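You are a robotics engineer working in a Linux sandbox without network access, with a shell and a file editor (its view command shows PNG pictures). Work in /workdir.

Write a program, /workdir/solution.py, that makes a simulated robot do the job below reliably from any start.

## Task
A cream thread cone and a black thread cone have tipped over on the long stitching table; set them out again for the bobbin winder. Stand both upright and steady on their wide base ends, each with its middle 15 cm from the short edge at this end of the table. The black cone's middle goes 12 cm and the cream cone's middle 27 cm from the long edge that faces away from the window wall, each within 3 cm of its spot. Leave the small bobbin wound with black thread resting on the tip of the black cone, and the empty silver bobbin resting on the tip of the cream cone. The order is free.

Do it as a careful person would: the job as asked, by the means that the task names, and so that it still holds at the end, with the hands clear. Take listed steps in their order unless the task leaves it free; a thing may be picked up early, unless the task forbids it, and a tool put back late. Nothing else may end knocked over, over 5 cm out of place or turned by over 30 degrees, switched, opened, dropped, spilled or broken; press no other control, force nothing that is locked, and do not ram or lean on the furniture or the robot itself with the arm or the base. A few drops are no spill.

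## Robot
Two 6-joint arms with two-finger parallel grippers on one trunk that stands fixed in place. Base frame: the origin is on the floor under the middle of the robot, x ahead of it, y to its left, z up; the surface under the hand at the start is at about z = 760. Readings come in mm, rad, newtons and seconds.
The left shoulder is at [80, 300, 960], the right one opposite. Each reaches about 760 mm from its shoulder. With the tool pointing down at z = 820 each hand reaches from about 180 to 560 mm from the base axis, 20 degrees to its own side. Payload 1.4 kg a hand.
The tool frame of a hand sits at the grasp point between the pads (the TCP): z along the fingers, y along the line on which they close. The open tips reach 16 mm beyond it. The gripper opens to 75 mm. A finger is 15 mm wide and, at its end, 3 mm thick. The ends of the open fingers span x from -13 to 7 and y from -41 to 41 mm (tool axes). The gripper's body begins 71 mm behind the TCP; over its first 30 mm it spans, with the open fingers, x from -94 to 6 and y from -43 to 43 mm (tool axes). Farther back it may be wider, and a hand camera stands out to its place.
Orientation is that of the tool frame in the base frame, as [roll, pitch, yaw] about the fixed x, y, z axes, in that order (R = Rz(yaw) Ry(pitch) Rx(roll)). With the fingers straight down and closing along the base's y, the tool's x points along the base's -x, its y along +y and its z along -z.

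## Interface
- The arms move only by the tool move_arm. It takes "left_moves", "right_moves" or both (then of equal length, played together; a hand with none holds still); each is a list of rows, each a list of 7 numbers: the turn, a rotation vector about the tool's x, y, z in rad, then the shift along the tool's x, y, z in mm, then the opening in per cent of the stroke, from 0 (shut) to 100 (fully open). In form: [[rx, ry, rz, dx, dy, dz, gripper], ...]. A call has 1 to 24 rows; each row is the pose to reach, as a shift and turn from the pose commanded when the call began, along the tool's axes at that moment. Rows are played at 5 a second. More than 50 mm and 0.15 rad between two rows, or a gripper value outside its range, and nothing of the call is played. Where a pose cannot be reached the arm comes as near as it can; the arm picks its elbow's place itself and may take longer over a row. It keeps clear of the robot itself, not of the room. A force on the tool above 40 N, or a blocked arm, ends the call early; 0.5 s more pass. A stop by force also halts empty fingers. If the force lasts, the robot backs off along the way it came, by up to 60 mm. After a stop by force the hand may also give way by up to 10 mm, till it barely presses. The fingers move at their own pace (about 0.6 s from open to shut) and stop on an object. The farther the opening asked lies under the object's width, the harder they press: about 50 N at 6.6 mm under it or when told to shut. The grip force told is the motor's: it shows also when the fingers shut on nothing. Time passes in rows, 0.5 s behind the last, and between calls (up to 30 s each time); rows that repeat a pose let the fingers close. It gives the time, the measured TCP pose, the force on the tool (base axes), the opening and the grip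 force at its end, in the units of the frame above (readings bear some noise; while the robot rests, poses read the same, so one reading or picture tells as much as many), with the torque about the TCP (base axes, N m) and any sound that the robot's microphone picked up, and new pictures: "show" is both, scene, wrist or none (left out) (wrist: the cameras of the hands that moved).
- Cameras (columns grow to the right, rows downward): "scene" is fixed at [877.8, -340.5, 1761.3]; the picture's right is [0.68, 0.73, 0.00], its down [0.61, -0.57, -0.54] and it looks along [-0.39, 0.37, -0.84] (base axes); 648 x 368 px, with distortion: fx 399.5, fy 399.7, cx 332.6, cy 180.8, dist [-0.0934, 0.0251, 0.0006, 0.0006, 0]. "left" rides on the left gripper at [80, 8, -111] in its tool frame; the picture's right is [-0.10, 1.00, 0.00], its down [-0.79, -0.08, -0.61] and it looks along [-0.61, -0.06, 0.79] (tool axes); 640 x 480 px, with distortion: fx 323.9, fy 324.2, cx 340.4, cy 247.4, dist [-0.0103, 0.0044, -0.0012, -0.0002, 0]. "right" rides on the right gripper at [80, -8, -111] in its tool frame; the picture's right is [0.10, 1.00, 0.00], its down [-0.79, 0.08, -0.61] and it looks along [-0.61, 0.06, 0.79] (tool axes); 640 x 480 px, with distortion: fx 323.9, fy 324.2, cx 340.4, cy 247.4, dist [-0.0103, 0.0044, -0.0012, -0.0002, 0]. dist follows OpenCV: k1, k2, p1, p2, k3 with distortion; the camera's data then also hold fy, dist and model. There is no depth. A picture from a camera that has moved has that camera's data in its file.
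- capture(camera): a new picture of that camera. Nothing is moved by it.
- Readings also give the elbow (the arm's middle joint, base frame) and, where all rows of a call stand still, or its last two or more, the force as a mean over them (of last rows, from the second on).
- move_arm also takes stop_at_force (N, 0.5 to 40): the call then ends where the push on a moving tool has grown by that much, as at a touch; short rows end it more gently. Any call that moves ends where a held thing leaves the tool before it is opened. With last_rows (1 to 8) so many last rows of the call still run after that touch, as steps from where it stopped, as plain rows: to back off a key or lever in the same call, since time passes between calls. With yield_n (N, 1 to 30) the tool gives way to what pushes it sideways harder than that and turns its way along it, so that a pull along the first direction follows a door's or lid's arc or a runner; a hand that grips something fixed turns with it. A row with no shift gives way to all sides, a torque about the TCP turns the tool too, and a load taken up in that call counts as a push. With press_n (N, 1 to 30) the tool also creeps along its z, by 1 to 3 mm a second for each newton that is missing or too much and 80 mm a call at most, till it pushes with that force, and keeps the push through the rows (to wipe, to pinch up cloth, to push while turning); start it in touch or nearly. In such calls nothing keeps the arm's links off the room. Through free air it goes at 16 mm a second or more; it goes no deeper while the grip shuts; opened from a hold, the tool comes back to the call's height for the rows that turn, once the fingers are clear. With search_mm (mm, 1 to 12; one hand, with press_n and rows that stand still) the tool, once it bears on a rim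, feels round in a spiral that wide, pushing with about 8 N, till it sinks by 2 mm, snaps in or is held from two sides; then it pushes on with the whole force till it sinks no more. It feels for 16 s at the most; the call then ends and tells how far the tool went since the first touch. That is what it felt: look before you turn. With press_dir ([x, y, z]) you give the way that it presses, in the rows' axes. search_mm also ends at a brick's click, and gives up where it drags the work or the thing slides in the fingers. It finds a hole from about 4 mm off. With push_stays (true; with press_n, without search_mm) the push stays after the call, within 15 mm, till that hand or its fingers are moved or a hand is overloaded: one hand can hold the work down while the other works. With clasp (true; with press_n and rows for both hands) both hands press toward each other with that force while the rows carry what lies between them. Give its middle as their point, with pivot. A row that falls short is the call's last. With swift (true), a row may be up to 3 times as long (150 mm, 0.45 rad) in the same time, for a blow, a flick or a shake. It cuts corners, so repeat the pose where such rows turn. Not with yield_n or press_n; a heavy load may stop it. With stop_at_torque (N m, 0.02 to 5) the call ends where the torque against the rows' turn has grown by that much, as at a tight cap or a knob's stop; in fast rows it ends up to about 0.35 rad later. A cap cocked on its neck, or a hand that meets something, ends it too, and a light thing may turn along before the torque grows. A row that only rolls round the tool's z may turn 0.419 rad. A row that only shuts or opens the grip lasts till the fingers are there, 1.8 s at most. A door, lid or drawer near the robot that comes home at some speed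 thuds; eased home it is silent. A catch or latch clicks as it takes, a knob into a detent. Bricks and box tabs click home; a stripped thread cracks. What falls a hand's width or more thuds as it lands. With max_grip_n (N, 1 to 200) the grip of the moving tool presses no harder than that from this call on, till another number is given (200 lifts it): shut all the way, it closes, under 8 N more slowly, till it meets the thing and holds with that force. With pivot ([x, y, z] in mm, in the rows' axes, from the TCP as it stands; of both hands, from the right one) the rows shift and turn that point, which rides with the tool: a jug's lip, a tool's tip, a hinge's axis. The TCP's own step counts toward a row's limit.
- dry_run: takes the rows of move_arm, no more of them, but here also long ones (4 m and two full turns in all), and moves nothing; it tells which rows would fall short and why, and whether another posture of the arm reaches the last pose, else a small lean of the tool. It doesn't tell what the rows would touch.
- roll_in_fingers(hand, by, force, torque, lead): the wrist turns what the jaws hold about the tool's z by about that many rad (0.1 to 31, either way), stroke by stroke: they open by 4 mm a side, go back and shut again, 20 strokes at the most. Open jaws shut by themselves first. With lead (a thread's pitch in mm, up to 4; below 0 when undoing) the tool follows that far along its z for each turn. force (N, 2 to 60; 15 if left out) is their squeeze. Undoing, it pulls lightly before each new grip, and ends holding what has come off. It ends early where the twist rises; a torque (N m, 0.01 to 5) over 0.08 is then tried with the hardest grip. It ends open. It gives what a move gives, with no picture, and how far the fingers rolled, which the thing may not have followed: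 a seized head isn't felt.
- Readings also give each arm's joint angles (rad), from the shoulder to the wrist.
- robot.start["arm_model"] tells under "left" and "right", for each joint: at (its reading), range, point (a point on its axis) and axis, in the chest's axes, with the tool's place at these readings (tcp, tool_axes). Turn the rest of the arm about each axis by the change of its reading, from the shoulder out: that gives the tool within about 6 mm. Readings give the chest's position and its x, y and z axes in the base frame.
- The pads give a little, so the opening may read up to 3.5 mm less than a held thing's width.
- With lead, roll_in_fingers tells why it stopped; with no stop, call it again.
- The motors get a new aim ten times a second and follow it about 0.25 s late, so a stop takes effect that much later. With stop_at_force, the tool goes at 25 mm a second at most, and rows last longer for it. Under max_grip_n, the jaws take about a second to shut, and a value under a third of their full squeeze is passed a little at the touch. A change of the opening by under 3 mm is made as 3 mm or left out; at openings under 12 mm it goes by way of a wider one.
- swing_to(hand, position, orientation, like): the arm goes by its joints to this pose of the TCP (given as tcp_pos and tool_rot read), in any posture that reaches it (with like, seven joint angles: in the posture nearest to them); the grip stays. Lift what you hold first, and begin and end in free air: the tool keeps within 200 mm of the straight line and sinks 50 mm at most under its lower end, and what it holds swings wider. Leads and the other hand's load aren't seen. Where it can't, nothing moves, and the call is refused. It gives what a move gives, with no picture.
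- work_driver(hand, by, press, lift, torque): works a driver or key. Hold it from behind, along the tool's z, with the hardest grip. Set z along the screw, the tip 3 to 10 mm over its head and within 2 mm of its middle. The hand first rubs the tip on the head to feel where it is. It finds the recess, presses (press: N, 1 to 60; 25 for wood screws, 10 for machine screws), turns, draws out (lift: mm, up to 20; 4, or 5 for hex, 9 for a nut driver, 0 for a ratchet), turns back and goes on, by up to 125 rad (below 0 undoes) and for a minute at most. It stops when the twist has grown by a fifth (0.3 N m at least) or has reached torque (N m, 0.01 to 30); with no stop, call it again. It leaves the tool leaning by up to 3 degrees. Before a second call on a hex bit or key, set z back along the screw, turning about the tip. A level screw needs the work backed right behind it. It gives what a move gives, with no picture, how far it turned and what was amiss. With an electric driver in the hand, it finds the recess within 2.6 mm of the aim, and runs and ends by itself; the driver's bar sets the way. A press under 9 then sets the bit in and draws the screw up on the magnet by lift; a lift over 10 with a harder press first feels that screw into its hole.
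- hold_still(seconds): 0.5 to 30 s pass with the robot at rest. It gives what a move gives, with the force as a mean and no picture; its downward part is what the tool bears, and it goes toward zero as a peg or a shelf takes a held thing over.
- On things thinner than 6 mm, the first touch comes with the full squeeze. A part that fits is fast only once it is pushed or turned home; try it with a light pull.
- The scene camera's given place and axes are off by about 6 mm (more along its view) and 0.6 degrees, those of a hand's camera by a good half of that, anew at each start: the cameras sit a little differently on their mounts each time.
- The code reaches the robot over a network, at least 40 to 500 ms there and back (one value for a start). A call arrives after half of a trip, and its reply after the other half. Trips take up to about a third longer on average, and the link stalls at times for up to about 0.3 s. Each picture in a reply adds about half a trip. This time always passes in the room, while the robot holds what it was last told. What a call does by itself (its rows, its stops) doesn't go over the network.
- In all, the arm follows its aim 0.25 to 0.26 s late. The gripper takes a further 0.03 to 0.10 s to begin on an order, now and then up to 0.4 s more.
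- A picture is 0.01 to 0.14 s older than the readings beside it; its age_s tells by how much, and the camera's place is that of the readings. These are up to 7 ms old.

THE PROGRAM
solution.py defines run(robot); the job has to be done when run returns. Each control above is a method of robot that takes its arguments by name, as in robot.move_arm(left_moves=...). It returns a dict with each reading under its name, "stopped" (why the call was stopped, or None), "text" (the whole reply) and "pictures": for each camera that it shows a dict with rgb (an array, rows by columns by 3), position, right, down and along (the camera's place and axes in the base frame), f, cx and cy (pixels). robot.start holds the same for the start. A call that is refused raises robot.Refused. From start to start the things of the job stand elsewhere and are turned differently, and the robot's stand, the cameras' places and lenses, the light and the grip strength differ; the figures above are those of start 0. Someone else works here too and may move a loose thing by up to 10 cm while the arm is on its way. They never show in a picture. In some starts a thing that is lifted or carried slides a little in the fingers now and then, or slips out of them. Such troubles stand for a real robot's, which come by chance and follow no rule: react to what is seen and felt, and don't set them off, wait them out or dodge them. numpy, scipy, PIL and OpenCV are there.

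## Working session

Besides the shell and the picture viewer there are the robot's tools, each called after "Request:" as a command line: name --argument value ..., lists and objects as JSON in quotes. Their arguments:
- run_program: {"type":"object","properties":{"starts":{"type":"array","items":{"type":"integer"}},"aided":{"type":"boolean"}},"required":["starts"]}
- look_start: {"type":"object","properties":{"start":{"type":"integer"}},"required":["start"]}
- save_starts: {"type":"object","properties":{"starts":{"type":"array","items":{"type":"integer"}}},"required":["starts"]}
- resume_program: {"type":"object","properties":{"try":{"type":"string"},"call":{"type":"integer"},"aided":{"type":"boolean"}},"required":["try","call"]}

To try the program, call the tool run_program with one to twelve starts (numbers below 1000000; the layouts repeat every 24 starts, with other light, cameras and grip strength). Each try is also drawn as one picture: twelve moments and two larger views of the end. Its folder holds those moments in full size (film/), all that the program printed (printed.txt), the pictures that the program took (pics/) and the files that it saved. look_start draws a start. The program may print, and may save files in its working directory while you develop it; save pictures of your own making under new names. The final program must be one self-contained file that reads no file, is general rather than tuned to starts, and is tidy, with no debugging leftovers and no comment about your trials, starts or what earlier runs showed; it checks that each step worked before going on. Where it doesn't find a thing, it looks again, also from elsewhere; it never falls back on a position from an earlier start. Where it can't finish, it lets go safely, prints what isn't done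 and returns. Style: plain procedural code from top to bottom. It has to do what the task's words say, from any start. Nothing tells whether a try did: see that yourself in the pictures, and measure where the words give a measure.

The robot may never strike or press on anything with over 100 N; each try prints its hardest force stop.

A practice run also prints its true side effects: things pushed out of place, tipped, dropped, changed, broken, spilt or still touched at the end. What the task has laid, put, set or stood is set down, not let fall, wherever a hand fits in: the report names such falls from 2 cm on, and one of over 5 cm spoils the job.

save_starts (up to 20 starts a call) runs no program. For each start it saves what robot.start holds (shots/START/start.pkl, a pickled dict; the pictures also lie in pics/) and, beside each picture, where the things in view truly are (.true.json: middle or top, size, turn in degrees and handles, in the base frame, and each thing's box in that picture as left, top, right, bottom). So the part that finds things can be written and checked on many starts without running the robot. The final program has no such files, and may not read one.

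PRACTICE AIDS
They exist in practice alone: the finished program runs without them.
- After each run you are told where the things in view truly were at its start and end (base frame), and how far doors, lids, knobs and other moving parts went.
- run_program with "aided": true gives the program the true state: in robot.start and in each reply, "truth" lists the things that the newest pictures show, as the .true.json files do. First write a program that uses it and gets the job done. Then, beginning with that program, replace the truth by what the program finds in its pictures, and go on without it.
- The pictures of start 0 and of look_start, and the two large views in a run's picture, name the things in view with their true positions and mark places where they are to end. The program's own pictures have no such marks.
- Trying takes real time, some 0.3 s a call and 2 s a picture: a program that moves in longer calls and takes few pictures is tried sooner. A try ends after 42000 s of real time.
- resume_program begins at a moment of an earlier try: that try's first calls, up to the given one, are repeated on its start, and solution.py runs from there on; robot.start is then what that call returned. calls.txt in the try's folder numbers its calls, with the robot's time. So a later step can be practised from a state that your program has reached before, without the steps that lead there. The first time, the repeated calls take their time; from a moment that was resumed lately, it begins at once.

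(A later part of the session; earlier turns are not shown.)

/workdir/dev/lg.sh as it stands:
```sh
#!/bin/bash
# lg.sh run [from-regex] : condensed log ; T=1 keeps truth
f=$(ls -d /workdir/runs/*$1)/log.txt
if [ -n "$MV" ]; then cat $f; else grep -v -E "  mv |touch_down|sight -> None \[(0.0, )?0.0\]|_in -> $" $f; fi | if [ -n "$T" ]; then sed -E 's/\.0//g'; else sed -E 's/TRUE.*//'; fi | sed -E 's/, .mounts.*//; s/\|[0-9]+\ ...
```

Request:
run_program --starts '[240,264,237,261,241,242,236,238,234,248,231,235]' --aided true

```text
start 240: the program ran to its end; ended at 331 s after 216 calls; force stops 0; side effects: none; picture: runs/026_start240/film.png
truly, at the start (base frame, mm): thread cone middle [633.0, -50.0, 787.0], turned -90.0 degrees; thread cone middle [634.0, 65.0, 787.0], turned -90.0 degrees; empty bobbin middle [517.0, -350.0, 766.0], turned -13.0 degrees; bobbin middle [395.0, -58.0, 765.0], turned 120.0 degrees
truly, at the end (base frame, mm): thread cone middle [398.0, -132.0, 822.0], turned -141.0 degrees; thread cone middle [408.0, 42.0, 822.0], turned -15.0 degrees; empty bobbin middle [398.0, -131.0, 891.0], turned -109.0 degrees; bobbin middle [410.0, 42.0, 890.0], turned 95.0 degrees

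start 264: the program ran to its end; ended at 299 s after 225 calls; force stops 0; side effects: none; picture: runs/026_start264/film.png
truly, at the start (base frame, mm): thread cone middle [633.0, -50.0, 787.0], turned -90.0 degrees; thread cone middle [634.0, 65.0, 787.0], turned -90.0 degrees; empty bobbin middle [517.0, -350.0, 766.0], turned -13.0 degrees; bobbin middle [395.0, -58.0, 765.0], turned 120.0 degrees
truly, at the end (base frame, mm): thread cone middle [397.0, -123.0, 822.0], turned -140.0 degrees; thread cone middle [405.0, 23.0, 822.0], turned -17.0 degrees; empty bobbin middle [397.0, -122.0, 891.0], turned -109.0 degrees; bobbin middle [405.0, 22.0, 890.0], turned 94.0 degrees

start 237: the program ran to its end; ended at 315 s after 233 calls; force stops 0; side effects: none; picture: runs/026_start237/film.png
truly, at the start (base frame, mm): thread cone middle [633.0, 0.0, 787.0], turned -90.0 degrees; thread cone middle [634.0, 115.0, 787.0], turned -90.0 degrees; empty bobbin middle [366.0, -282.0, 766.0], turned -51.0 degrees; bobbin middle [312.0, 62.0, 765.0], turned -111.0 degrees; thread cone middle [685.0, -240.0, 822.0], turned 29.0 degrees; thread cone middle [765.0, -240.0, 822.0], turned 12.0 degrees
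truly, at the end (base frame, mm): thread cone middle [416.0, -83.0, 822.0], turned -9.0 degrees; thread cone middle [402.0, 71.0, 822.0], turned -16.0 degrees; empty bobbin middle [420.0, -83.0, 891.0], turned -31.0 degrees; bobbin middle [404.0, 73.0, 890.0], turned -148.0 degrees
Setback: the right arm touches something.
While drawing back: the right arm touches something.

start 261: the program ran to its end; ended at 319 s after 223 calls; force stops 0; side effects: none; picture: runs/026_start261/film.png
truly, at the start (base frame, mm): thread cone middle [633.0, 0.0, 787.0], turned -90.0 degrees; third stitching row table top top [2450.0, -100.0, 760.0], turned -180.0 degrees; thread cone middle [634.0, 115.0, 787.0], turned -90.0 degrees; empty bobbin middle [366.0, -282.0, 766.0], turned -51.0 degrees; bobbin middle [312.0, 62.0, 765.0], turned -111.0 degrees; thread cone middle [685.0, -240.0, 822.0], turned 29.0 degrees; thread cone middle [765.0, -240.0, 822.0], turned 12.0 degrees
truly, at the end (base frame, mm): thread cone middle [405.0, -57.0, 822.0], turned -131.0 degrees; third stitching row table top top [2450.0, -100.0, 760.0], turned -180.0 degrees; thread cone middle [388.0, 84.0, 822.0], turned -18.0 degrees; empty bobbin middle [408.0, -56.0, 891.0], turned -35.0 degrees; bobbin middle [390.0, 84.0, 890.0], turned -145.0 degrees
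Setback: the wound bobbin is not where it was.

start 241: the program ran to its end; ended at 331 s after 216 calls; force stops 0; side effects: none; picture: runs/026_start241/film.png
truly, at the start (base frame, mm): thread cone middle [633.0, 0.0, 787.0], turned -90.0 degrees; thread cone middle [634.0, 115.0, 787.0], turned -90.0 degrees; empty bobbin middle [658.0, -236.0, 766.0], turned -26.0 degrees; bobbin middle [583.0, 73.0, 765.0], turned 96.0 degrees
truly, at the end (base frame, mm): thread cone middle [403.0, -64.0, 822.0], turned -127.0 degrees; thread cone middle [386.0, 79.0, 822.0], turned -18.0 degrees; empty bobbin middle [401.0, -63.0, 891.0], turned -164.0 degrees; bobbin middle [386.0, 78.0, 890.0], turned 78.0 degrees

start 242: the program ran to its end; ended at 398 s after 244 calls; force stops 0; side effects: none; picture: runs/026_start242/film.png
truly, at the start (base frame, mm): thread cone middle [633.0, -50.0, 787.0], turned -90.0 degrees; thread cone middle [634.0, 65.0, 787.0], turned -90.0 degrees; empty bobbin middle [290.0, -307.0, 766.0], turned -96.0 degrees; bobbin middle [330.0, -45.0, 765.0], turned -3.0 degrees; thread cone middle [657.0, -290.0, 822.0], turned 29.0 degrees; thread cone middle [737.0, -290.0, 822.0], turned 12.0 degrees
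truly, at the end (base frame, mm): thread cone middle [404.0, -125.0, 822.0], turned -139.0 degrees; thread cone middle [416.0, 40.0, 822.0], turned -16.0 degrees; empty bobbin middle [407.0, -123.0, 891.0], turned -146.0 degrees; bobbin middle [415.0, 40.0, 890.0], turned -23.0 degrees; thread cone middle [657.0, -290.0, 822.0], turned 29.0 degrees

start 236: the program ran to its end; ended at 287 s after 201 calls; force stops 0; side effects: none; picture: runs/026_start236/film.png
truly, at the start (base frame, mm): thread cone middle [633.0, -50.0, 787.0], turned -90.0 degrees; thread cone middle [634.0, 65.0, 787.0], turned -90.0 degrees; empty bobbin middle [343.0, -306.0, 766.0], turned 28.0 degrees; bobbin middle [294.0, 122.0, 765.0], turned 30.0 degrees; thread cone middle [754.0, -290.0, 822.0], turned 29.0 degrees; thread cone middle [834.0, -290.0, 822.0], turned 12.0 degrees
truly, at the end (base frame, mm): thread cone middle [392.0, -126.0, 822.0], turned -130.0 degrees; thread cone middle [398.0, 25.0, 822.0], turned -25.0 degrees; empty bobbin middle [392.0, -126.0, 891.0], turned -4.0 degrees; bobbin middle [400.0, 26.0, 890.0], turned -23.0 degrees

start 238: the program ran to its end; ended at 283 s after 197 calls; force stops 0; side effects: none; picture: runs/026_start238/film.png
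truly, at the start (base frame, mm): thread cone middle [633.0, -100.0, 787.0], turned -90.0 degrees; thread cone middle [634.0, 15.0, 787.0], turned -90.0 degrees; empty bobbin middle [423.0, -357.0, 766.0], turned 151.0 degrees; bobbin middle [307.0, -61.0, 765.0], turned -163.0 degrees; thread cone middle [699.0, -340.0, 822.0], turned 29.0 degrees; thread cone middle [779.0, -340.0, 822.0], turned 12.0 degrees
truly, at the end (base frame, mm): thread cone middle [395.0, -175.0, 822.0], turned -154.0 degrees; thread cone middle [405.0, -29.0, 822.0], turned -16.0 degrees; empty bobbin middle [398.0, -175.0, 891.0], turned 143.0 degrees; bobbin middle [404.0, -30.0, 890.0], turned 169.0 degrees

start 234: the program ran to its end; ended at 327 s after 245 calls; force stops 0; side effects: none; picture: runs/026_start234/film.png
truly, at the start (base frame, mm): thread cone middle [633.0, -50.0, 787.0], turned -90.0 degrees; thread cone middle [634.0, 63.0, 787.0], turned -90.0 degrees; empty bobbin middle [644.0, -312.0, 766.0], turned -143.0 degrees; bobbin middle [659.0, 98.0, 765.0], turned 27.0 degrees
truly, at the end (base frame, mm): thread cone middle [396.0, -117.0, 822.0], turned -137.0 degrees; thread cone middle [394.0, 28.0, 822.0], turned -23.0 degrees; empty bobbin middle [398.0, -117.0, 891.0], turned -118.0 degrees; bobbin middle [396.0, 29.0, 890.0], turned 5.0 degrees
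Setback: there is no room to take the wound bobbin.
Setback: there is no room to take the wound bobbin.

start 248: the program ran to its end; ended at 435 s after 331 calls; force stops 0; side effects: none; picture: runs/026_start248/film.png
truly, at the start (base frame, mm): thread cone middle [633.0, 0.0, 787.0], turned -90.0 degrees; thread cone middle [634.0, 115.0, 787.0], turned -90.0 degrees; empty bobbin middle [406.0, -239.0, 766.0], turned 70.0 degrees; bobbin middle [319.0, -9.0, 765.0], turned 68.0 degrees; thread cone middle [670.0, -240.0, 822.0], turned 29.0 degrees; thread cone middle [750.0, -240.0, 822.0], turned 12.0 degrees
truly, at the end (base frame, mm): thread cone middle [396.0, -70.0, 822.0], turned -177.0 degrees; thread cone middle [405.0, 75.0, 822.0], turned -12.0 degrees; empty bobbin middle [401.0, -73.0, 891.0], turned 3.0 degrees; bobbin middle [406.0, 73.0, 890.0], turned 62.0 degrees; thread cone middle [670.0, -240.0, 822.0], turned 29.0 degrees
Setback: the left arm stopped: stopped in row 8 (left hand): the held thing left the tool; the commanded pose is now the measured one.
Setback: the cream cone is not where it was.

start 231: the program ran to its end; ended at 328 s after 191 calls; force stops 0; side effects: none; picture: runs/026_start231/film.png
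truly, at the start (base frame, mm): thread cone middle [633.0, -50.0, 787.0], turned -90.0 degrees; thread cone middle [634.0, 65.0, 787.0], turned -90.0 degrees; empty bobbin middle [585.0, -298.0, 766.0], turned -25.0 degrees; bobbin middle [552.0, 66.0, 765.0], turned 109.0 degrees
truly, at the end (base frame, mm): thread cone middle [402.0, -133.0, 822.0], turned -136.0 degrees; thread cone middle [405.0, 26.0, 822.0], turned -16.0 degrees; empty bobbin middle [406.0, -132.0, 891.0], turned -33.0 degrees; bobbin middle [404.0, 25.0, 890.0], turned 133.0 degrees

start 235: the program ran to its end; ended at 463 s after 294 calls; force stops 0; side effects: none; picture: runs/026_start235/film.png
truly, at the start (base frame, mm): thread cone middle [633.0, -100.0, 787.0], turned -90.0 degrees; thread cone middle [634.0, 15.0, 787.0], turned -90.0 degrees; empty bobbin middle [591.0, -360.0, 766.0], turned -99.0 degrees; bobbin middle [623.0, -39.0, 765.0], turned -129.0 degrees
truly, at the end (base frame, mm): thread cone middle [393.0, -169.0, 822.0], turned 54.0 degrees; thread cone middle [401.0, -29.0, 822.0], turned -78.0 degrees; empty bobbin middle [395.0, -168.0, 891.0], turned -76.0 degrees; bobbin middle [402.0, -29.0, 890.0], turned 179.0 degrees
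Setback: the black cone stands 21 mm off its spot.
Setback: the right arm stopped: stopped in row 11 (right hand): the held thing left the tool; the commanded pose is now the measured one.
Setback: the cream cone is not where it was.
```

```bash
cd /workdir/dev; f() { T=1 MV=$5 W=235 ./lg.sh $1 2>/dev/null | grep -B$3 -A$4 -m1 "$2" | sed -E "s/$6//; s/F \[[^]]*\]//" | grep -v -E "touch_down|take_in|recover"; echo; }; f 026_start237 "touches something" 17 14 1 "TRUE thread[^;]*; thread[^;]*; "; T=0 W=150 ./lg.sh 026_start234 2>/dev/null | grep -A22 -m1 "hunt === wound" | grep -E "plan_grasp|PRINT|bobbins_in|sight"
```

```text
[48]   LOOK 7 right reach_round [2] empty  [366, -282, 766] 0; bobbin [312, 62, 765] 0
[48] sight -> (0.68 [320.6  69.1 763.3] ax [ -3   3 100]) moved [-0.9  0.8  0.2]
[50]       mv right 1 at [311.1  61.7 798.4] defl [ 1.6 -0.7 -4.1]  q2 1.56 op 47.9 0 
[52]       mv right 1 at [312.2  63.  781.4] defl [ 1.4  1.7 11.3]  q2 1.59 op 47.9 0.1 
[53]       mv right 1 at [312.1  63.3 781.2] defl [-0.9 -1.  14.8]  q2 1.59 op 47.9 0 
[53]   LOOK 8 right reach_round [2] empty  [366, -282, 766] 0; bobbin [312, 62, 765] 0
[53] sight -> (0.70 [320.   69.9 763.9] ax [ -3   3 100]) moved [ 4.7  4.1 -5.1]
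[53] reach_round -> (00 [-0.2  1.8 12.5] ax [-29   2 -96])
[54]       mv right 1 at [312.2  63.2 782.1] defl [ 0.1 -0.1  0.9]  q2 1.59 op 47.9 0.1 
[57]       mv right 2 at [312.3  63.  782. ] defl [ 0.2 -0.3  0.8]  q2 1.59 op 22.6 16.2 
[57] name_by_feel -> ('wound', 22.6, 'wound')
[59]       mv right 1 at [313.2  62.9 808.2] defl [-1.1 -3.  -8.6]  q2 1.55 op 22.6 16.6 
[59]   LOOK 9 right check_load [2] empty  [366, -282, 766] 0; bobbin [313, 61, 791] 0
[59] check_load -> ('(00 [-0.8  0.5 14. ] ax [-30   3 -95])', [(0.64)])
[59] put_aside === right
[65]       mv right 20 at [ 554.6 -243.1  816.5] defl [0.3 5.6 5.4]  q2 16 op 22.6 16.7 ('EXTRA', {'the right forearm leant on something, up to 5 N': ''})
[65] PRINT Setback: the right arm touches something.
[65] put_aside === right
[67]       mv right 4 at [ 551.2 -243.3  809.8] defl [-1.9 -0.2 -7.2]  q2 1.10 op 22.6 16.3 
[67]   LOOK 10 right check_load [2] empty  [366, -282, 766] 0; bobbin [555, -249, 797] 0; thread [685, -240, 822] 0; thread [765, -240, 822] 0
[67] check_load -> ('(00 [-3.8  0.3 16.1] ax [-20   2 -98])', [(0.64)])
[67] carry -> aside [ 553.5 -246.1  779.1] head -45 lean 18
[70]       mv right 1 at [ 549.1 -243.2  777.8] defl [1.6 0.6 7.2]  q2 1.16 op 22.6 16 
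[71]       mv right 1 at [ 550.7 -242.5  777.6] defl [ 0.3  1.8 10.6]  q2 1.16 op 22.6 16.4 
[71] let_go === right
[72]       mv right 1 at [ 550.7 -243.5  778.2] defl [ 0.  -1.   0.6]  q2 1.16 op 22.6 17.1 
[73]       mv right 2 at [ 550.6 -243.1  777.8] defl [-0.1 -0.6  0.2]  q2 1.16 op 29.6 0 
[74]       mv right 1 at [ 549.3 -243.7  784.8] defl [ -4.7  -1.1 -12.5]  q2 1.13 op 29.6 0.1 
[75]       mv right 1 at [ 550.3 -244.   814. ] defl [-2.  -0.7 -8.3]  q2 18 op 47.6 0 

[191] bobbins_in -> (0.62 [652.8 113.  743.1] ax [  5   1 100])
[191] plan_grasp -> wound ['tip', 'aside'] left cost -0.51 [647.4 114.3 752.6] head -12 lean 35 op 48 room -0
[194] sight -> (0.68 [659.3 106.5 736.6] ax [  5   0 100]) moved [ 6.5 -6.5 -6.5]
[194] plan_grasp -> None
[194] PRINT Setback: there is no room to take the wound bobbin.
[208] bobbins_in -> (0.67 [677.4 127.1 766.9] ax [ -1   0 100])
[208] plan_grasp -> wound ['tip', 'aside'] left cost -1.23 [670.4 125.6 775.4] head 12 lean 45 op 48 room 13
```

```bash
cd /workdir; ls; cd dev; cat build.sh; wc -l p*.py dbg.py; cat p0_head.py
```

```text
dev
pics
runs
shots
solution.py
start0
#!/bin/bash
cd /workdir/dev
if [ "$1" = final ]; then cat p0_head.py p1_motion.py p2_vision.py p3_find.py p4_job.py > ../solution.py
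else cat p0_head.py p1_motion.py p2_vision.py p3_find.py p4_job.py dbg.py > ../solution.py; fi
python3 -m py_compile ../solution.py && wc -l ../solution.py; rm -rf ../__pycache__
   71 p0_head.py
  385 p1_motion.py
  319 p2_vision.py
  304 p3_find.py
  491 p4_job.py
  113 dbg.py
 1683 total
"""Stand two tipped thread cones on their spots and rest a bobbin on the tip of each.

Lengths are in mm and angles in rad, in the robot's base frame unless said otherwise.
"""
from itertools import product
from types import SimpleNamespace

import cv2
import numpy as np
from scipy import ndimage
from scipy.spatial.distance import cdist
from scipy.spatial.transform import Rotation

UP = np.array([0.0, 0.0, 1.0])
TABLE_Z = 760.0
TABLE_WIDTH = 600.0
TOP_INSET = 3.0  # the light part of the top ends this far inside the table's edges

# Places on the table: distance from the short edge, distance from the long edge away from the window.
SPOTS = {"black": (150.0, 120.0), "cream": (150.0, 270.0)}
RAIL_POST = (100.0, 557.0)
RAIL_HEIGHT = 450.0
CONE_OF = {"wound": "black", "empty": "cream"}
TITLES = {"black": "black cone", "cream": "cream cone", "wound": "wound bobbin", "empty": "empty bobbin"}

# Outlines of the round things: (height above the middle, radius), from the foot to the top.
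CONE = np.array([(-62.5, 32.7), (-57.5, 32.2), (45.5, 22.2), (51.5, 10.8), (62.5, 10.8)])
CROWNED_CONE = np.vstack([CONE, (62.5, 12.1), (74.0, 12.1)])
SOME_BOBBIN = np.array([(-5.75, 12.1), (5.75, 12.1)])
BOBBINS = {
    "wound": np.array([(-5.5, 11.5), (-4.5, 11.5), (-4.5, 10.3), (4.5, 10.3), (4.5, 11.5), (5.5, 11.5)]),
    "empty": np.array([(-6.0, 12.9), (-4.8, 12.9), (-4.8, 4.0), (4.8, 4.0), (4.8, 12.9), (6.0, 12.9)]),
}
LYING_TILT = np.radians(96.0)
LYING_HEIGHT = 27.0
BOBBIN_IN_TOOL = np.array([1.0, 0.0, 11.0])
BETWEEN_BOBBINS = 23.9  # held, the wound bobbin reads narrower than this and the empty one wider

# The least share of an outline that has to lie on a picture's edges: for a find, where a thing is expected,
# for a bobbin on a tip, and for a cone in the scene camera's picture, in a hand or standing free.
FIRST_MATCH = 0.44
CONE_MATCH = 0.36
BOBBIN_MATCH = 0.28
TIP_MATCH = 0.47
HELD_MATCH = 0.3
FREE_MATCH = 0.22
SIDE_LOOSENESS = np.array([15.0, 15.0, 10.0, 0.08, 0.08, 0.2])

LOOKING_SIDES = (0.2, 0.8, -0.5)  # headings; the window's glare is least in the first
GLARE_HEADING = -0.55  # turned further to the window, a camera sees a bobbin's top as white as the table
WIDE_LOOKS = (110.0, 280.0, 420.0)  # distances from the short edge
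AMPLE_ROOM = 5.0
MOST_ATTEMPTS = 8

SIDE = {"left": 1.0, "right": -1.0}
OTHER_HAND = {"left": "right", "right": "left"}
STROKE = 75.0
JOINT_LOW = np.array([-1.6, -0.9, 0.42, -1.48, -1.3, -1.98])
JOINT_HIGH = np.array([1.6, 2.0, 2.85, 1.48, 1.3, 1.98])
LOOSE_ELBOW = 0.8  # stretched beyond this, the arm sways
ELBOW_BERTH = 34.0  # the elbow is wider than the links; the rail gets this much more room from them
SEEMING_TILT = 0.14  # a level thing may seem tilted by so much, since the hand is not turned quite as it reads
JOINT_FRICTION = np.array([0.004, 0.011, 0.009, 0.005, 0.007, 0.005])

# A round thing has a shape, a centre and an axis; one that was fitted to a picture also has a score and a merit.
Thing = SimpleNamespace


class Setback(Exception):
    """A step did not work; the robot has to look again before it goes on."""
```

```bash
cd /workdir/dev; cat p4_job.py | head -420
```

```text
# ---------------------------------------------------------------- choosing how to take and put down

def favoured_side(job, name):
    """Each new attempt comes from another side."""
    return LOOKING_SIDES[job.attempts[name] % len(LOOKING_SIDES)]


def grasps(thing, side):
    """The ways to take a thing: cost, place of the TCP, axes of the tool and opening of the fingers."""
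    all_round = np.radians(np.arange(-180, 180, 8))
    if thing.shape is not CONE:
        table_tilt = Rotation.from_rotvec(np.cross(UP, thing.axis)).as_matrix()
        leans = np.radians((-7, 0, 8, 15, 23, 30, 38, 45, 49))
        for heading, lean, opening in product(all_round, leans, (48.0, 38.0)):
            axes = table_tilt @ tool_axes(heading, lean)
            glare = 2.5 * max(np.sin(GLARE_HEADING) - np.sin(heading), 0.0)
            cost = max(1.2 * lean, 0.8 - 2.0 * lean) + 0.4 * abs(heading - side) + glare - opening / 30
            yield cost, thing.centre - axes @ BOBBIN_IN_TOOL, axes, opening
    elif stands(thing):
        for heading, lean in product(all_round, np.radians((15, 30))):
            yield lean + 0.4 * abs(heading - side), thing.centre + 20.0 * thing.axis, tool_axes(heading, lean), STROKE
    else:
        to_base = np.arctan2(-thing.axis[1], -thing.axis[0])
        leans, skews = np.radians((-45, -30, -15, 0, 15, 30, 45, 52)), np.radians((0, -8, 8, -15, 15))
        for flip, lean, skew, roll, opening in product((0.0, np.pi), leans, skews, (0.0, -0.3, 0.3), (STROKE, 66.0)):
            axes = Rotation.from_rotvec(roll * thing.axis).as_matrix() @ tool_axes(to_base + flip + skew, lean)
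            cost = max(0.5 * (0.8 - lean), 7.0 * (lean - 0.8)) + 2.0 * abs(skew) + 1.5 * abs(roll) - opening / 30
            yield cost, thing.centre + 14.0 * thing.axis + (3.0 + 12.0 * abs(roll)) * UP, axes, opening


def back_off(thing, axes):
    """From the grasp to where the hand hovers over a thing and sees it."""
    if thing.shape is not CONE:
        return 32.0 * UP - 14.0 * axes[:, 2]
    return 60.0 * UP - 20.0 * axes[:, 2] if stands(thing) else 40.0 * UP - 40.0 * axes[:, 2]


def least_room(job, name):
    """The clearance that is asked for; a thing that proves hard to get at is given less."""
    return max(AMPLE_ROOM - 4.0 * job.attempts[name], -8.0)


def free_places(job, hand, name, height):
    """Places out of the way, first those that are handy for this arm and have much room."""
    along, across = np.meshgrid(np.arange(70.0, 340.0, 45.0), np.arange(70.0, 480.0, 45.0))
    places = on_table(job, along.ravel(), across.ravel(), height)
    keep_off = [spot(job, other) for other in SPOTS] + [on_table(job, *RAIL_POST)]
    keep_off += [thing.centre for other, thing in job.things.items() if other != name]
    apart = np.min([level_distance(places, place) for place in keep_off], axis=0)
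    costs = np.square((level_distance(places, arm_foot(hand)) - 410.0) / 130) - np.minimum(apart, 170.0) / 40
    return [places[k] for k in np.argsort(costs) if apart[k] > 125.0]


def releases(job, hand, name, load, axes, errand, least, headroom):
    """Poses of the tool that put its load down for this errand with at least this room: the best for each place.

    The errands are "spot" for a cone, "tip" for a bobbin, and "aside" for either, much as it is turned.
    """
    if load.shape is not CONE:
        axes = axes @ turn("y", max(lean_of(axes) - np.radians(45.0), 0.0))  # keeps the camera off the table
    axis, but = axes @ load.axis, [name]
    if errand != "aside":
        tilt = max(np.arccos(min(axis[2], 1.0)) - (SEEMING_TILT if errand == "tip" else 0.0), 0.0)
        axes = Rotation.from_rotvec(unit(np.cross(axis, UP)) * tilt).as_matrix() @ axes
    if errand == "aside":
        goals = free_places(job, hand, name, -lowest(Thing(shape=load.shape, centre=np.zeros(3), axis=axis)))
    elif errand == "spot":
        goals = [spot(job, name)]
    elif CONE_OF[name] in job.done and lean_of(axes) < np.radians(35.0):
        goals, but = [seat_on(job.things[CONE_OF[name]])], [name, CONE_OF[name]]
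    else:
        return
    around = obstacles(job, hand, but) + [0, 0, 0, 12.0 if errand == "aside" else 0.0]
    opening = STROKE if load.shape is CONE else 48.0
    for centre in goals:
        options = []
        for spin in np.radians(np.arange(0, 360, 8)):
            turned = turn("z", spin) @ axes
            place, pointing = centre - turned @ load.centre, turned @ load.axis
            room = room_at(job, hand, place + np.outer([0.0, 0.6, 1.0], headroom * UP), turned, opening, around, load)
            if room > least:
                if pointing[2] < 0.5:
                    askew = 3.0 * abs(np.arctan2(-pointing[1], -pointing[0]) - bearing(hand, centre))
                else:
                    askew = 0.4 * abs(heading_of(turned))
                options.append((askew - min(room, 30.0) / 20, place, turned))
        if options:
            yield min(options, key=lambda option: option[0])[1:]


def plan_grasp(job, name, errands):
    """The best grasp of a thing for the first of these errands that can be done, with ample room if any; else None."""
    thing, least, options = job.things[name], least_room(job, name), []
    for hand in SIDE:
        around = obstacles(job, hand, [name])
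        for cost, place, axes, opening in grasps(thing, favoured_side(job, name)):
            way = [place + share * back_off(thing, axes) for share in (0.0, 0.4, 1.0)]
            room = room_at(job, hand, way, axes, opening, around)
            if room > least:
                cost += effort(job, hand, place, axes) - min(room, 10.0) / 15 - min(room, 25.0) / 40
                options.append(SimpleNamespace(cost=cost, room=room, hand=hand, place=place, axes=axes,
                                               opening=opening))
    for least, errand in product(sorted({AMPLE_ROOM, least}, reverse=True), errands):
        tried = set()
        for grasp in sorted((grasp for grasp in options if grasp.room > least), key=lambda grasp: grasp.cost):
            load = in_tool(thing, grasp.place, grasp.axes)
            sort = (grasp.hand, round(np.arctan2(load.axis[0], load.axis[2]) / 0.12))
            if sort not in tried and any(releases(job, grasp.hand, name, load, grasp.axes, errand, least, 60.0)):
                return grasp
            tried.add(sort)
    return None


# ---------------------------------------------------------------- taking and putting down

def forget(job, name):
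    job.done.discard(name)
    if name in job.things:
        job.last_seen[name] = job.things.pop(name).centre


def neighbours(job, name):
    """The names of this thing and of those near it."""
    return {other for other, thing in job.things.items() if level_distance(thing.centre, job.things[name].centre) < 150}


def sight_again(job, view, name, radius):
    """Bring the note of a thing up to date from this picture."""
    thing = sight(view, job.things[name], radius)
    if thing is None:
        forget(job, name)
        raise Setback(f"the {TITLES[name]} is not where it was")
    job.things[name] = thing
    return thing


def look_closely(job, name, side, hands):
    view = look_at(job, job.things[name].centre, max(side, GLARE_HEADING), 140.0, hands)
    if view is not None and name not in take_in(job, view):
        sight_again(job, view, name, 60.0)


def hover_over(job, name, errands):
    """Bring a hand over a thing, first high and then low, planning anew till what it sees agrees with its plan."""
    hand = None
    for count in range(6):
        grasp, before = plan_grasp(job, name, errands), job.things[name]
        if grasp is None and count == 0:
            look_closely(job, name, favoured_side(job, name), SIDE)
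            continue
        if grasp is None:
            for other in neighbours(job, name) - job.done:
                forget(job, other)
            raise Setback(f"there is no room to take the {TITLES[name]}")
        if grasp.hand != hand:
            hand = grasp.hand
            look_closely(job, name, heading_of(grasp.axes), [hand])
            continue
        make_way(job, hand)
        job.opening[hand] = grasp.opening
        travel(job, hand, grasp.place + back_off(before, grasp.axes), grasp.axes)
        view = look(job, hand)
        for other in neighbours(job, name) - {name}:
            job.things[other] = sight(view, job.things[other], 25.0) or job.things[other]
        thing = sight_again(job, view, name, 35.0)
        grasp.place = grasp.place + thing.centre - before.centre
        room = room_at(job, hand, [grasp.place], grasp.axes, grasp.opening, obstacles(job, hand, [name]))
        if (level_distance(thing.centre, before.centre) < 22.0 and room > least_room(job, name) - count
                and (thing.shape is not CONE or thing.axis @ before.axis > np.cos(0.12))):
            return grasp
    raise Setback(f"the {TITLES[name]} is somewhere else at each look")


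def reach_round(job, name, grasp):
    """Lower the open fingers round a thing, till their camera shows it between them; a bobbin's go onto the table."""
    hand, axes, thing = grasp.hand, grasp.axes, job.things[name]
    offset, is_cone = grasp.place - thing.centre, thing.shape is CONE
    job.opening[hand] = grasp.opening
    for count in range(5):
        glide(job, hand, thing.centre + offset + 0.45 * back_off(thing, axes), axes, within=4.0)
        if count == 0:
            thing = sight_again(job, look(job, hand), name, 20.0)
        if is_cone:
            glide(job, hand, thing.centre + offset, axes, within=4.0)
        else:
            touch_down(job, hand, thing.centre + offset, axes)
        view, (place, reached) = look(job, hand), read_pose(job, hand)
        thing = sight_again(job, view, name, 20.0)
        if thing.shape is SOME_BOBBIN:  # its size is not known, but it rests where the fingers touch
            end = FINGER_END + [0, grasp.opening / 2, 0]
            touch = min(place + np.vstack([end, end * [1, -1, 1]]) @ reached.T, key=thing.axis.dot)
            thing.centre = onto_plane(view, thing.centre, touch + SOME_BOBBIN[-1, 0] * thing.axis, thing.axis)
        miss = np.abs(turn("z", -heading_of(axes)) @ (thing.centre + offset - place))
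        if np.all(miss < ([12.0, 8.0, 15.0] if is_cone else [4.0 + 0.5 * count, 6.0, 6.0 + count])):
            return thing
    raise Setback(f"the fingers do not get round the {TITLES[name]}")


def name_by_feel(job, name, width):
    """Which bobbin is in the fingers; if it is the other one, their notes change places."""
    felt = "empty" if width > BETWEEN_BOBBINS else "wound"
    if felt == name or felt in job.done:
        return name
    for notes in (job.things, job.last_seen):
        notes.pop(name, None)
        if felt in notes:
            notes[name] = notes.pop(felt)
    return felt


def pick_up(job, name, errands):
    """Take a thing and lift it a little; gives the hand that holds it."""
    grasp = hover_over(job, name, errands)
    hand, thing, is_cone = grasp.hand, reach_round(job, name, grasp), name in SPOTS
    relax(job, hand)
    forget(job, name)
    set_fingers(job, hand, 0.0, max_grip_n=40.0 if is_cone else 20.0)
    width = job.reply[hand + "_opening"]
    if not (40.0 < width < 62.0 if is_cone else 20.0 < width < 28.0):
        raise Setback(f"the fingers missed the {TITLES[name]}")
    job.held = name if is_cone else name_by_feel(job, name, width)
    load = in_tool(thing, *read_pose(job, hand))
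    job.load[hand] = Thing(shape=BOBBINS.get(job.held, CONE), centre=load.centre * [1, 0, 1], axis=load.axis)
    rise(job, hand, 45.0 if is_cone else 28.0)
    check_load(job, hand)
    return hand


def check_load(job, hand):
    """Make sure that the load is still held, and see how it sits in the fingers now; gives the picture."""
    if job.reply[hand + "_opening"] < 10.0:
        raise Setback(f"the {TITLES[job.held]} has slipped out")
    view, (place, axes) = look(job, hand), read_pose(job, hand)
    load, loose = placed(job.load[hand], place, axes), np.array([6.0, 6.0, 6.0, 0.1, 0.1, 0.1])
    fits = [fit(view, load, loose)]
    if fits[0].score < 0.5:
        step = 4.0 if load.shape is CONE else 2.0
        swung = Rotation.from_rotvec(np.outer(np.arange(-0.5, 0.51, 0.1), axes[:, 1])).apply(load.axis)
        fits += search(view, load.shape, grid_round(load.centre, 5 * step, step, axes.T[::2]), swung, step, 2, loose)
    fits[0].score += 0.05
    seen = max(fits, key=lambda thing: thing.score)
    if seen.score > CONE_MATCH:
        job.load[hand] = in_tool(seen, place, axes)
    return view


def carry(job, hand, errand):
    """Bring the load over its place for this errand; gives the pose that puts it down, or None if there is none."""
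    least, headroom = least_room(job, job.held) - 4.0, 45.0 if job.held in SPOTS else 35.0
    for place, axes in releases(job, hand, job.held, job.load[hand], job.aim[hand][1], errand, least, headroom):
        path = route(job, hand, place + headroom * UP, axes)
        if path is not None:
            go_along(job, hand, path)
            check_load(job, hand)
            return place, axes
    return None


def let_go(job, hand):
    """Open the fingers round what has been set down and lift them off it.

    They leave a bobbin only just open: their ends may rest on the cone's tip and would drag it along.
    """
    relax(job, hand)
    thing = placed(job.load[hand], *read_pose(job, hand))
    is_cone = thing.shape is CONE
    job.things[job.held] = thing if is_cone else Thing(shape=SOME_BOBBIN, centre=thing.centre, axis=UP)
    job.held = job.load[hand] = None
    set_fingers(job, hand, STROKE if is_cone else job.reply[hand + "_opening"] + 7.0)
    if not is_cone:
        rise(job, hand, 12.0)
        job.opening[hand] = 48.0
    rise(job, hand, 80.0 if is_cone else 30.0)


def lower_to_table(job, hand):
    place, axes = read_pose(job, hand)
    place = place - (lowest(placed(job.load[hand], place, axes)) - TABLE_Z) * UP
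    touch_down(job, hand, place, axes)


def put_aside(job, hand):
    if carry(job, hand, "aside") is None:
        raise Setback(f"there is no free place for the {TITLES[job.held]}")
    lower_to_table(job, hand)
    let_go(job, hand)


def recover(job):
    """After a setback: set down what is still held, free the fingers and lift the hands."""
    def set_down_here(job, hand):
        lower_to_table(job, hand)
        let_go(job, hand)

    def draw_back(job, hand):
        if job.opening[hand] == 0.0 and job.reply[hand + "_opening"] > 10.0:
            set_fingers(job, hand, min(job.reply[hand + "_opening"] + 20.0, STROKE))
        job.load[hand] = None
        if read_pose(job, hand)[0][2] < TABLE_Z + 135.0:
            rise(job, hand, 60.0)

    for hand, step in product(SIDE, (put_aside, set_down_here, draw_back)):
        if job.load[hand] is not None and job.reply[hand + "_opening"] < 10.0:
            job.last_seen[job.held] = read_pose(job, hand)[0] * [1, 1, 0] + TABLE_Z * UP
            job.load[hand] = None
        if step is draw_back or job.load[hand] is not None:
            try:
                step(job, hand)
            except Setback as trouble:
                print(f"While drawing back: {trouble}.")
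    job.held = None


# ---------------------------------------------------------------- the job

def off_spot(job, name, cone):
    return level_distance(cone.centre, spot(job, name))


def check_cone(job, name, hand=None):
    """See from a hand that a cone stands, and that it is the right one."""
    for view in views_of(job, name, hand):
        cone = sight(view, job.things[name], 60.0)
        if cone is not None and stands(cone) and cone_name(view, cone) in (name, None):
            job.things[name] = cone
            return
    forget(job, name)
    raise Setback(f"the {TITLES[name]} does not stand where it was put")


def check_spot(job, name, allowed):
    """A standing cone is done when the scene camera shows it on its spot; if that cannot, the hand's word counts."""
    park_both(job)
    job.done.discard(name)
    seen = align_with_scene(job, name, job.things[name])
    miss = off_spot(job, name, job.things[name])
    if miss > (allowed if seen else 2 * allowed):
        job.misses[name] = job.things[name].centre - spot(job, name)
        raise Setback(f"the {TITLES[name]} stands {miss:.0f} mm off its spot")
    job.done.add(name)


def check_bobbin(job, name, hand=None):
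    """A bobbin is done when a hand's camera shows it well on its cone's tip."""
    stood = False
    for view in views_of(job, CONE_OF[name], hand):
        cone = sight(view, job.things[CONE_OF[name]], 60.0)
        stood = stood or cone is not None
        bobbin = cone and bobbin_on_tip(view, cone, name)
        if bobbin is not None:
            job.things.update({CONE_OF[name]: cone, name: bobbin})
            forget(job, name)
            job.done.add(name)
            return
    for lost in [name] if stood else [name, CONE_OF[name]]:
        forget(job, lost)
    raise Setback(f"the {TITLES[name]} does not rest on the tip")


def set_cone(job, name):
    """Stand a cone on its spot, once the bobbins that it would crowd are out of the way."""
    for lost in (CONE_OF.keys() & job.last_seen) - job.things.keys() - job.done:
        hunt(job, lost)
    for _ in CONE_OF:
        crowding = [other for other in CONE_OF if other in job.things.keys() - job.done
                    and off_spot(job, name, job.things[other]) < 115.0]
        if crowding and job.attempts[name] < 4:
            put_aside(job, pick_up(job, crowding[0], ["aside"]))
    hand = pick_up(job, name, ["spot", "aside"] if job.attempts[name] else ["spot"])
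    if name in job.misses:  # how far off it stood tells where the spot is for this hand, unless it was moved since
        felt_spot = job.last_seen[name] - job.misses.pop(name)
        if level_distance(felt_spot, spot(job, name)) < 35.0:
            shift_table(job, felt_spot - spot(job, name))
    for tries_left in (2, 1, 0):
        pose = carry(job, hand, "spot")
        if pose is None:
            return put_aside(job, hand)
        touch_down(job, hand, spot(job, name) - pose[1] @ job.load[hand].centre, pose[1])
        cone = placed(job.load[hand], *read_pose(job, hand))
        align_with_scene(job, name, cone)
        if off_spot(job, name, cone) < 11.0 or not tries_left:
            break
        rise(job, hand, 40.0)
    let_go(job, hand)
    check_cone(job, name, hand)
    check_spot(job, name, 18.0)


def place_over_tip(job, hand, height=None):
    """Where the tool has to be for the held bobbin to rest on the middle of its cone's tip, as its camera sees both.

    height is that of the tool when the bobbin bore on the tip, which is surer than the picture's depth.
    """
    view, (place, axes) = check_load(job, hand), read_pose(job, hand)
    bobbin = placed(job.load[hand], place, axes)
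    cover(view, balls(bobbin.centre, 13.5))
    seat = seat_on(sight_again(job, view, CONE_OF[job.held], 40.0))
    if height is not None:
        seat = onto_plane(view, seat, bobbin.centre + (height - place[2]) * UP, UP)
    return place + seat - bobbin.centre


def set_bobbin(job, name):
    """Rest a bobbin on its cone's tip; one that has to be taken awkwardly is first put where it is handier."""
    hand = pick_up(job, name, ["tip", "aside"])
    name = job.held
    pose = carry(job, hand, "tip")
    if pose is None:
        return put_aside(job, hand)
    place, axes = place_over_tip(job, hand), pose[1]
    glide(job, hand, place + 12.0 * UP, axes, within=2.5)
    place = place_over_tip(job, hand)
    glide(job, hand, place + 6.0 * UP, axes, within=2.0)
    touch_down(job, hand, place, axes)
    height = read_pose(job, hand)[0][2] - 0.5
    for allowed in (3.0, 3.0, 3.5, 4.0, 5.0, 6.0):
        relax(job, hand)  # pressed, the cone leans
        place, reached = place_over_tip(job, hand, height), read_pose(job, hand)[0]
```

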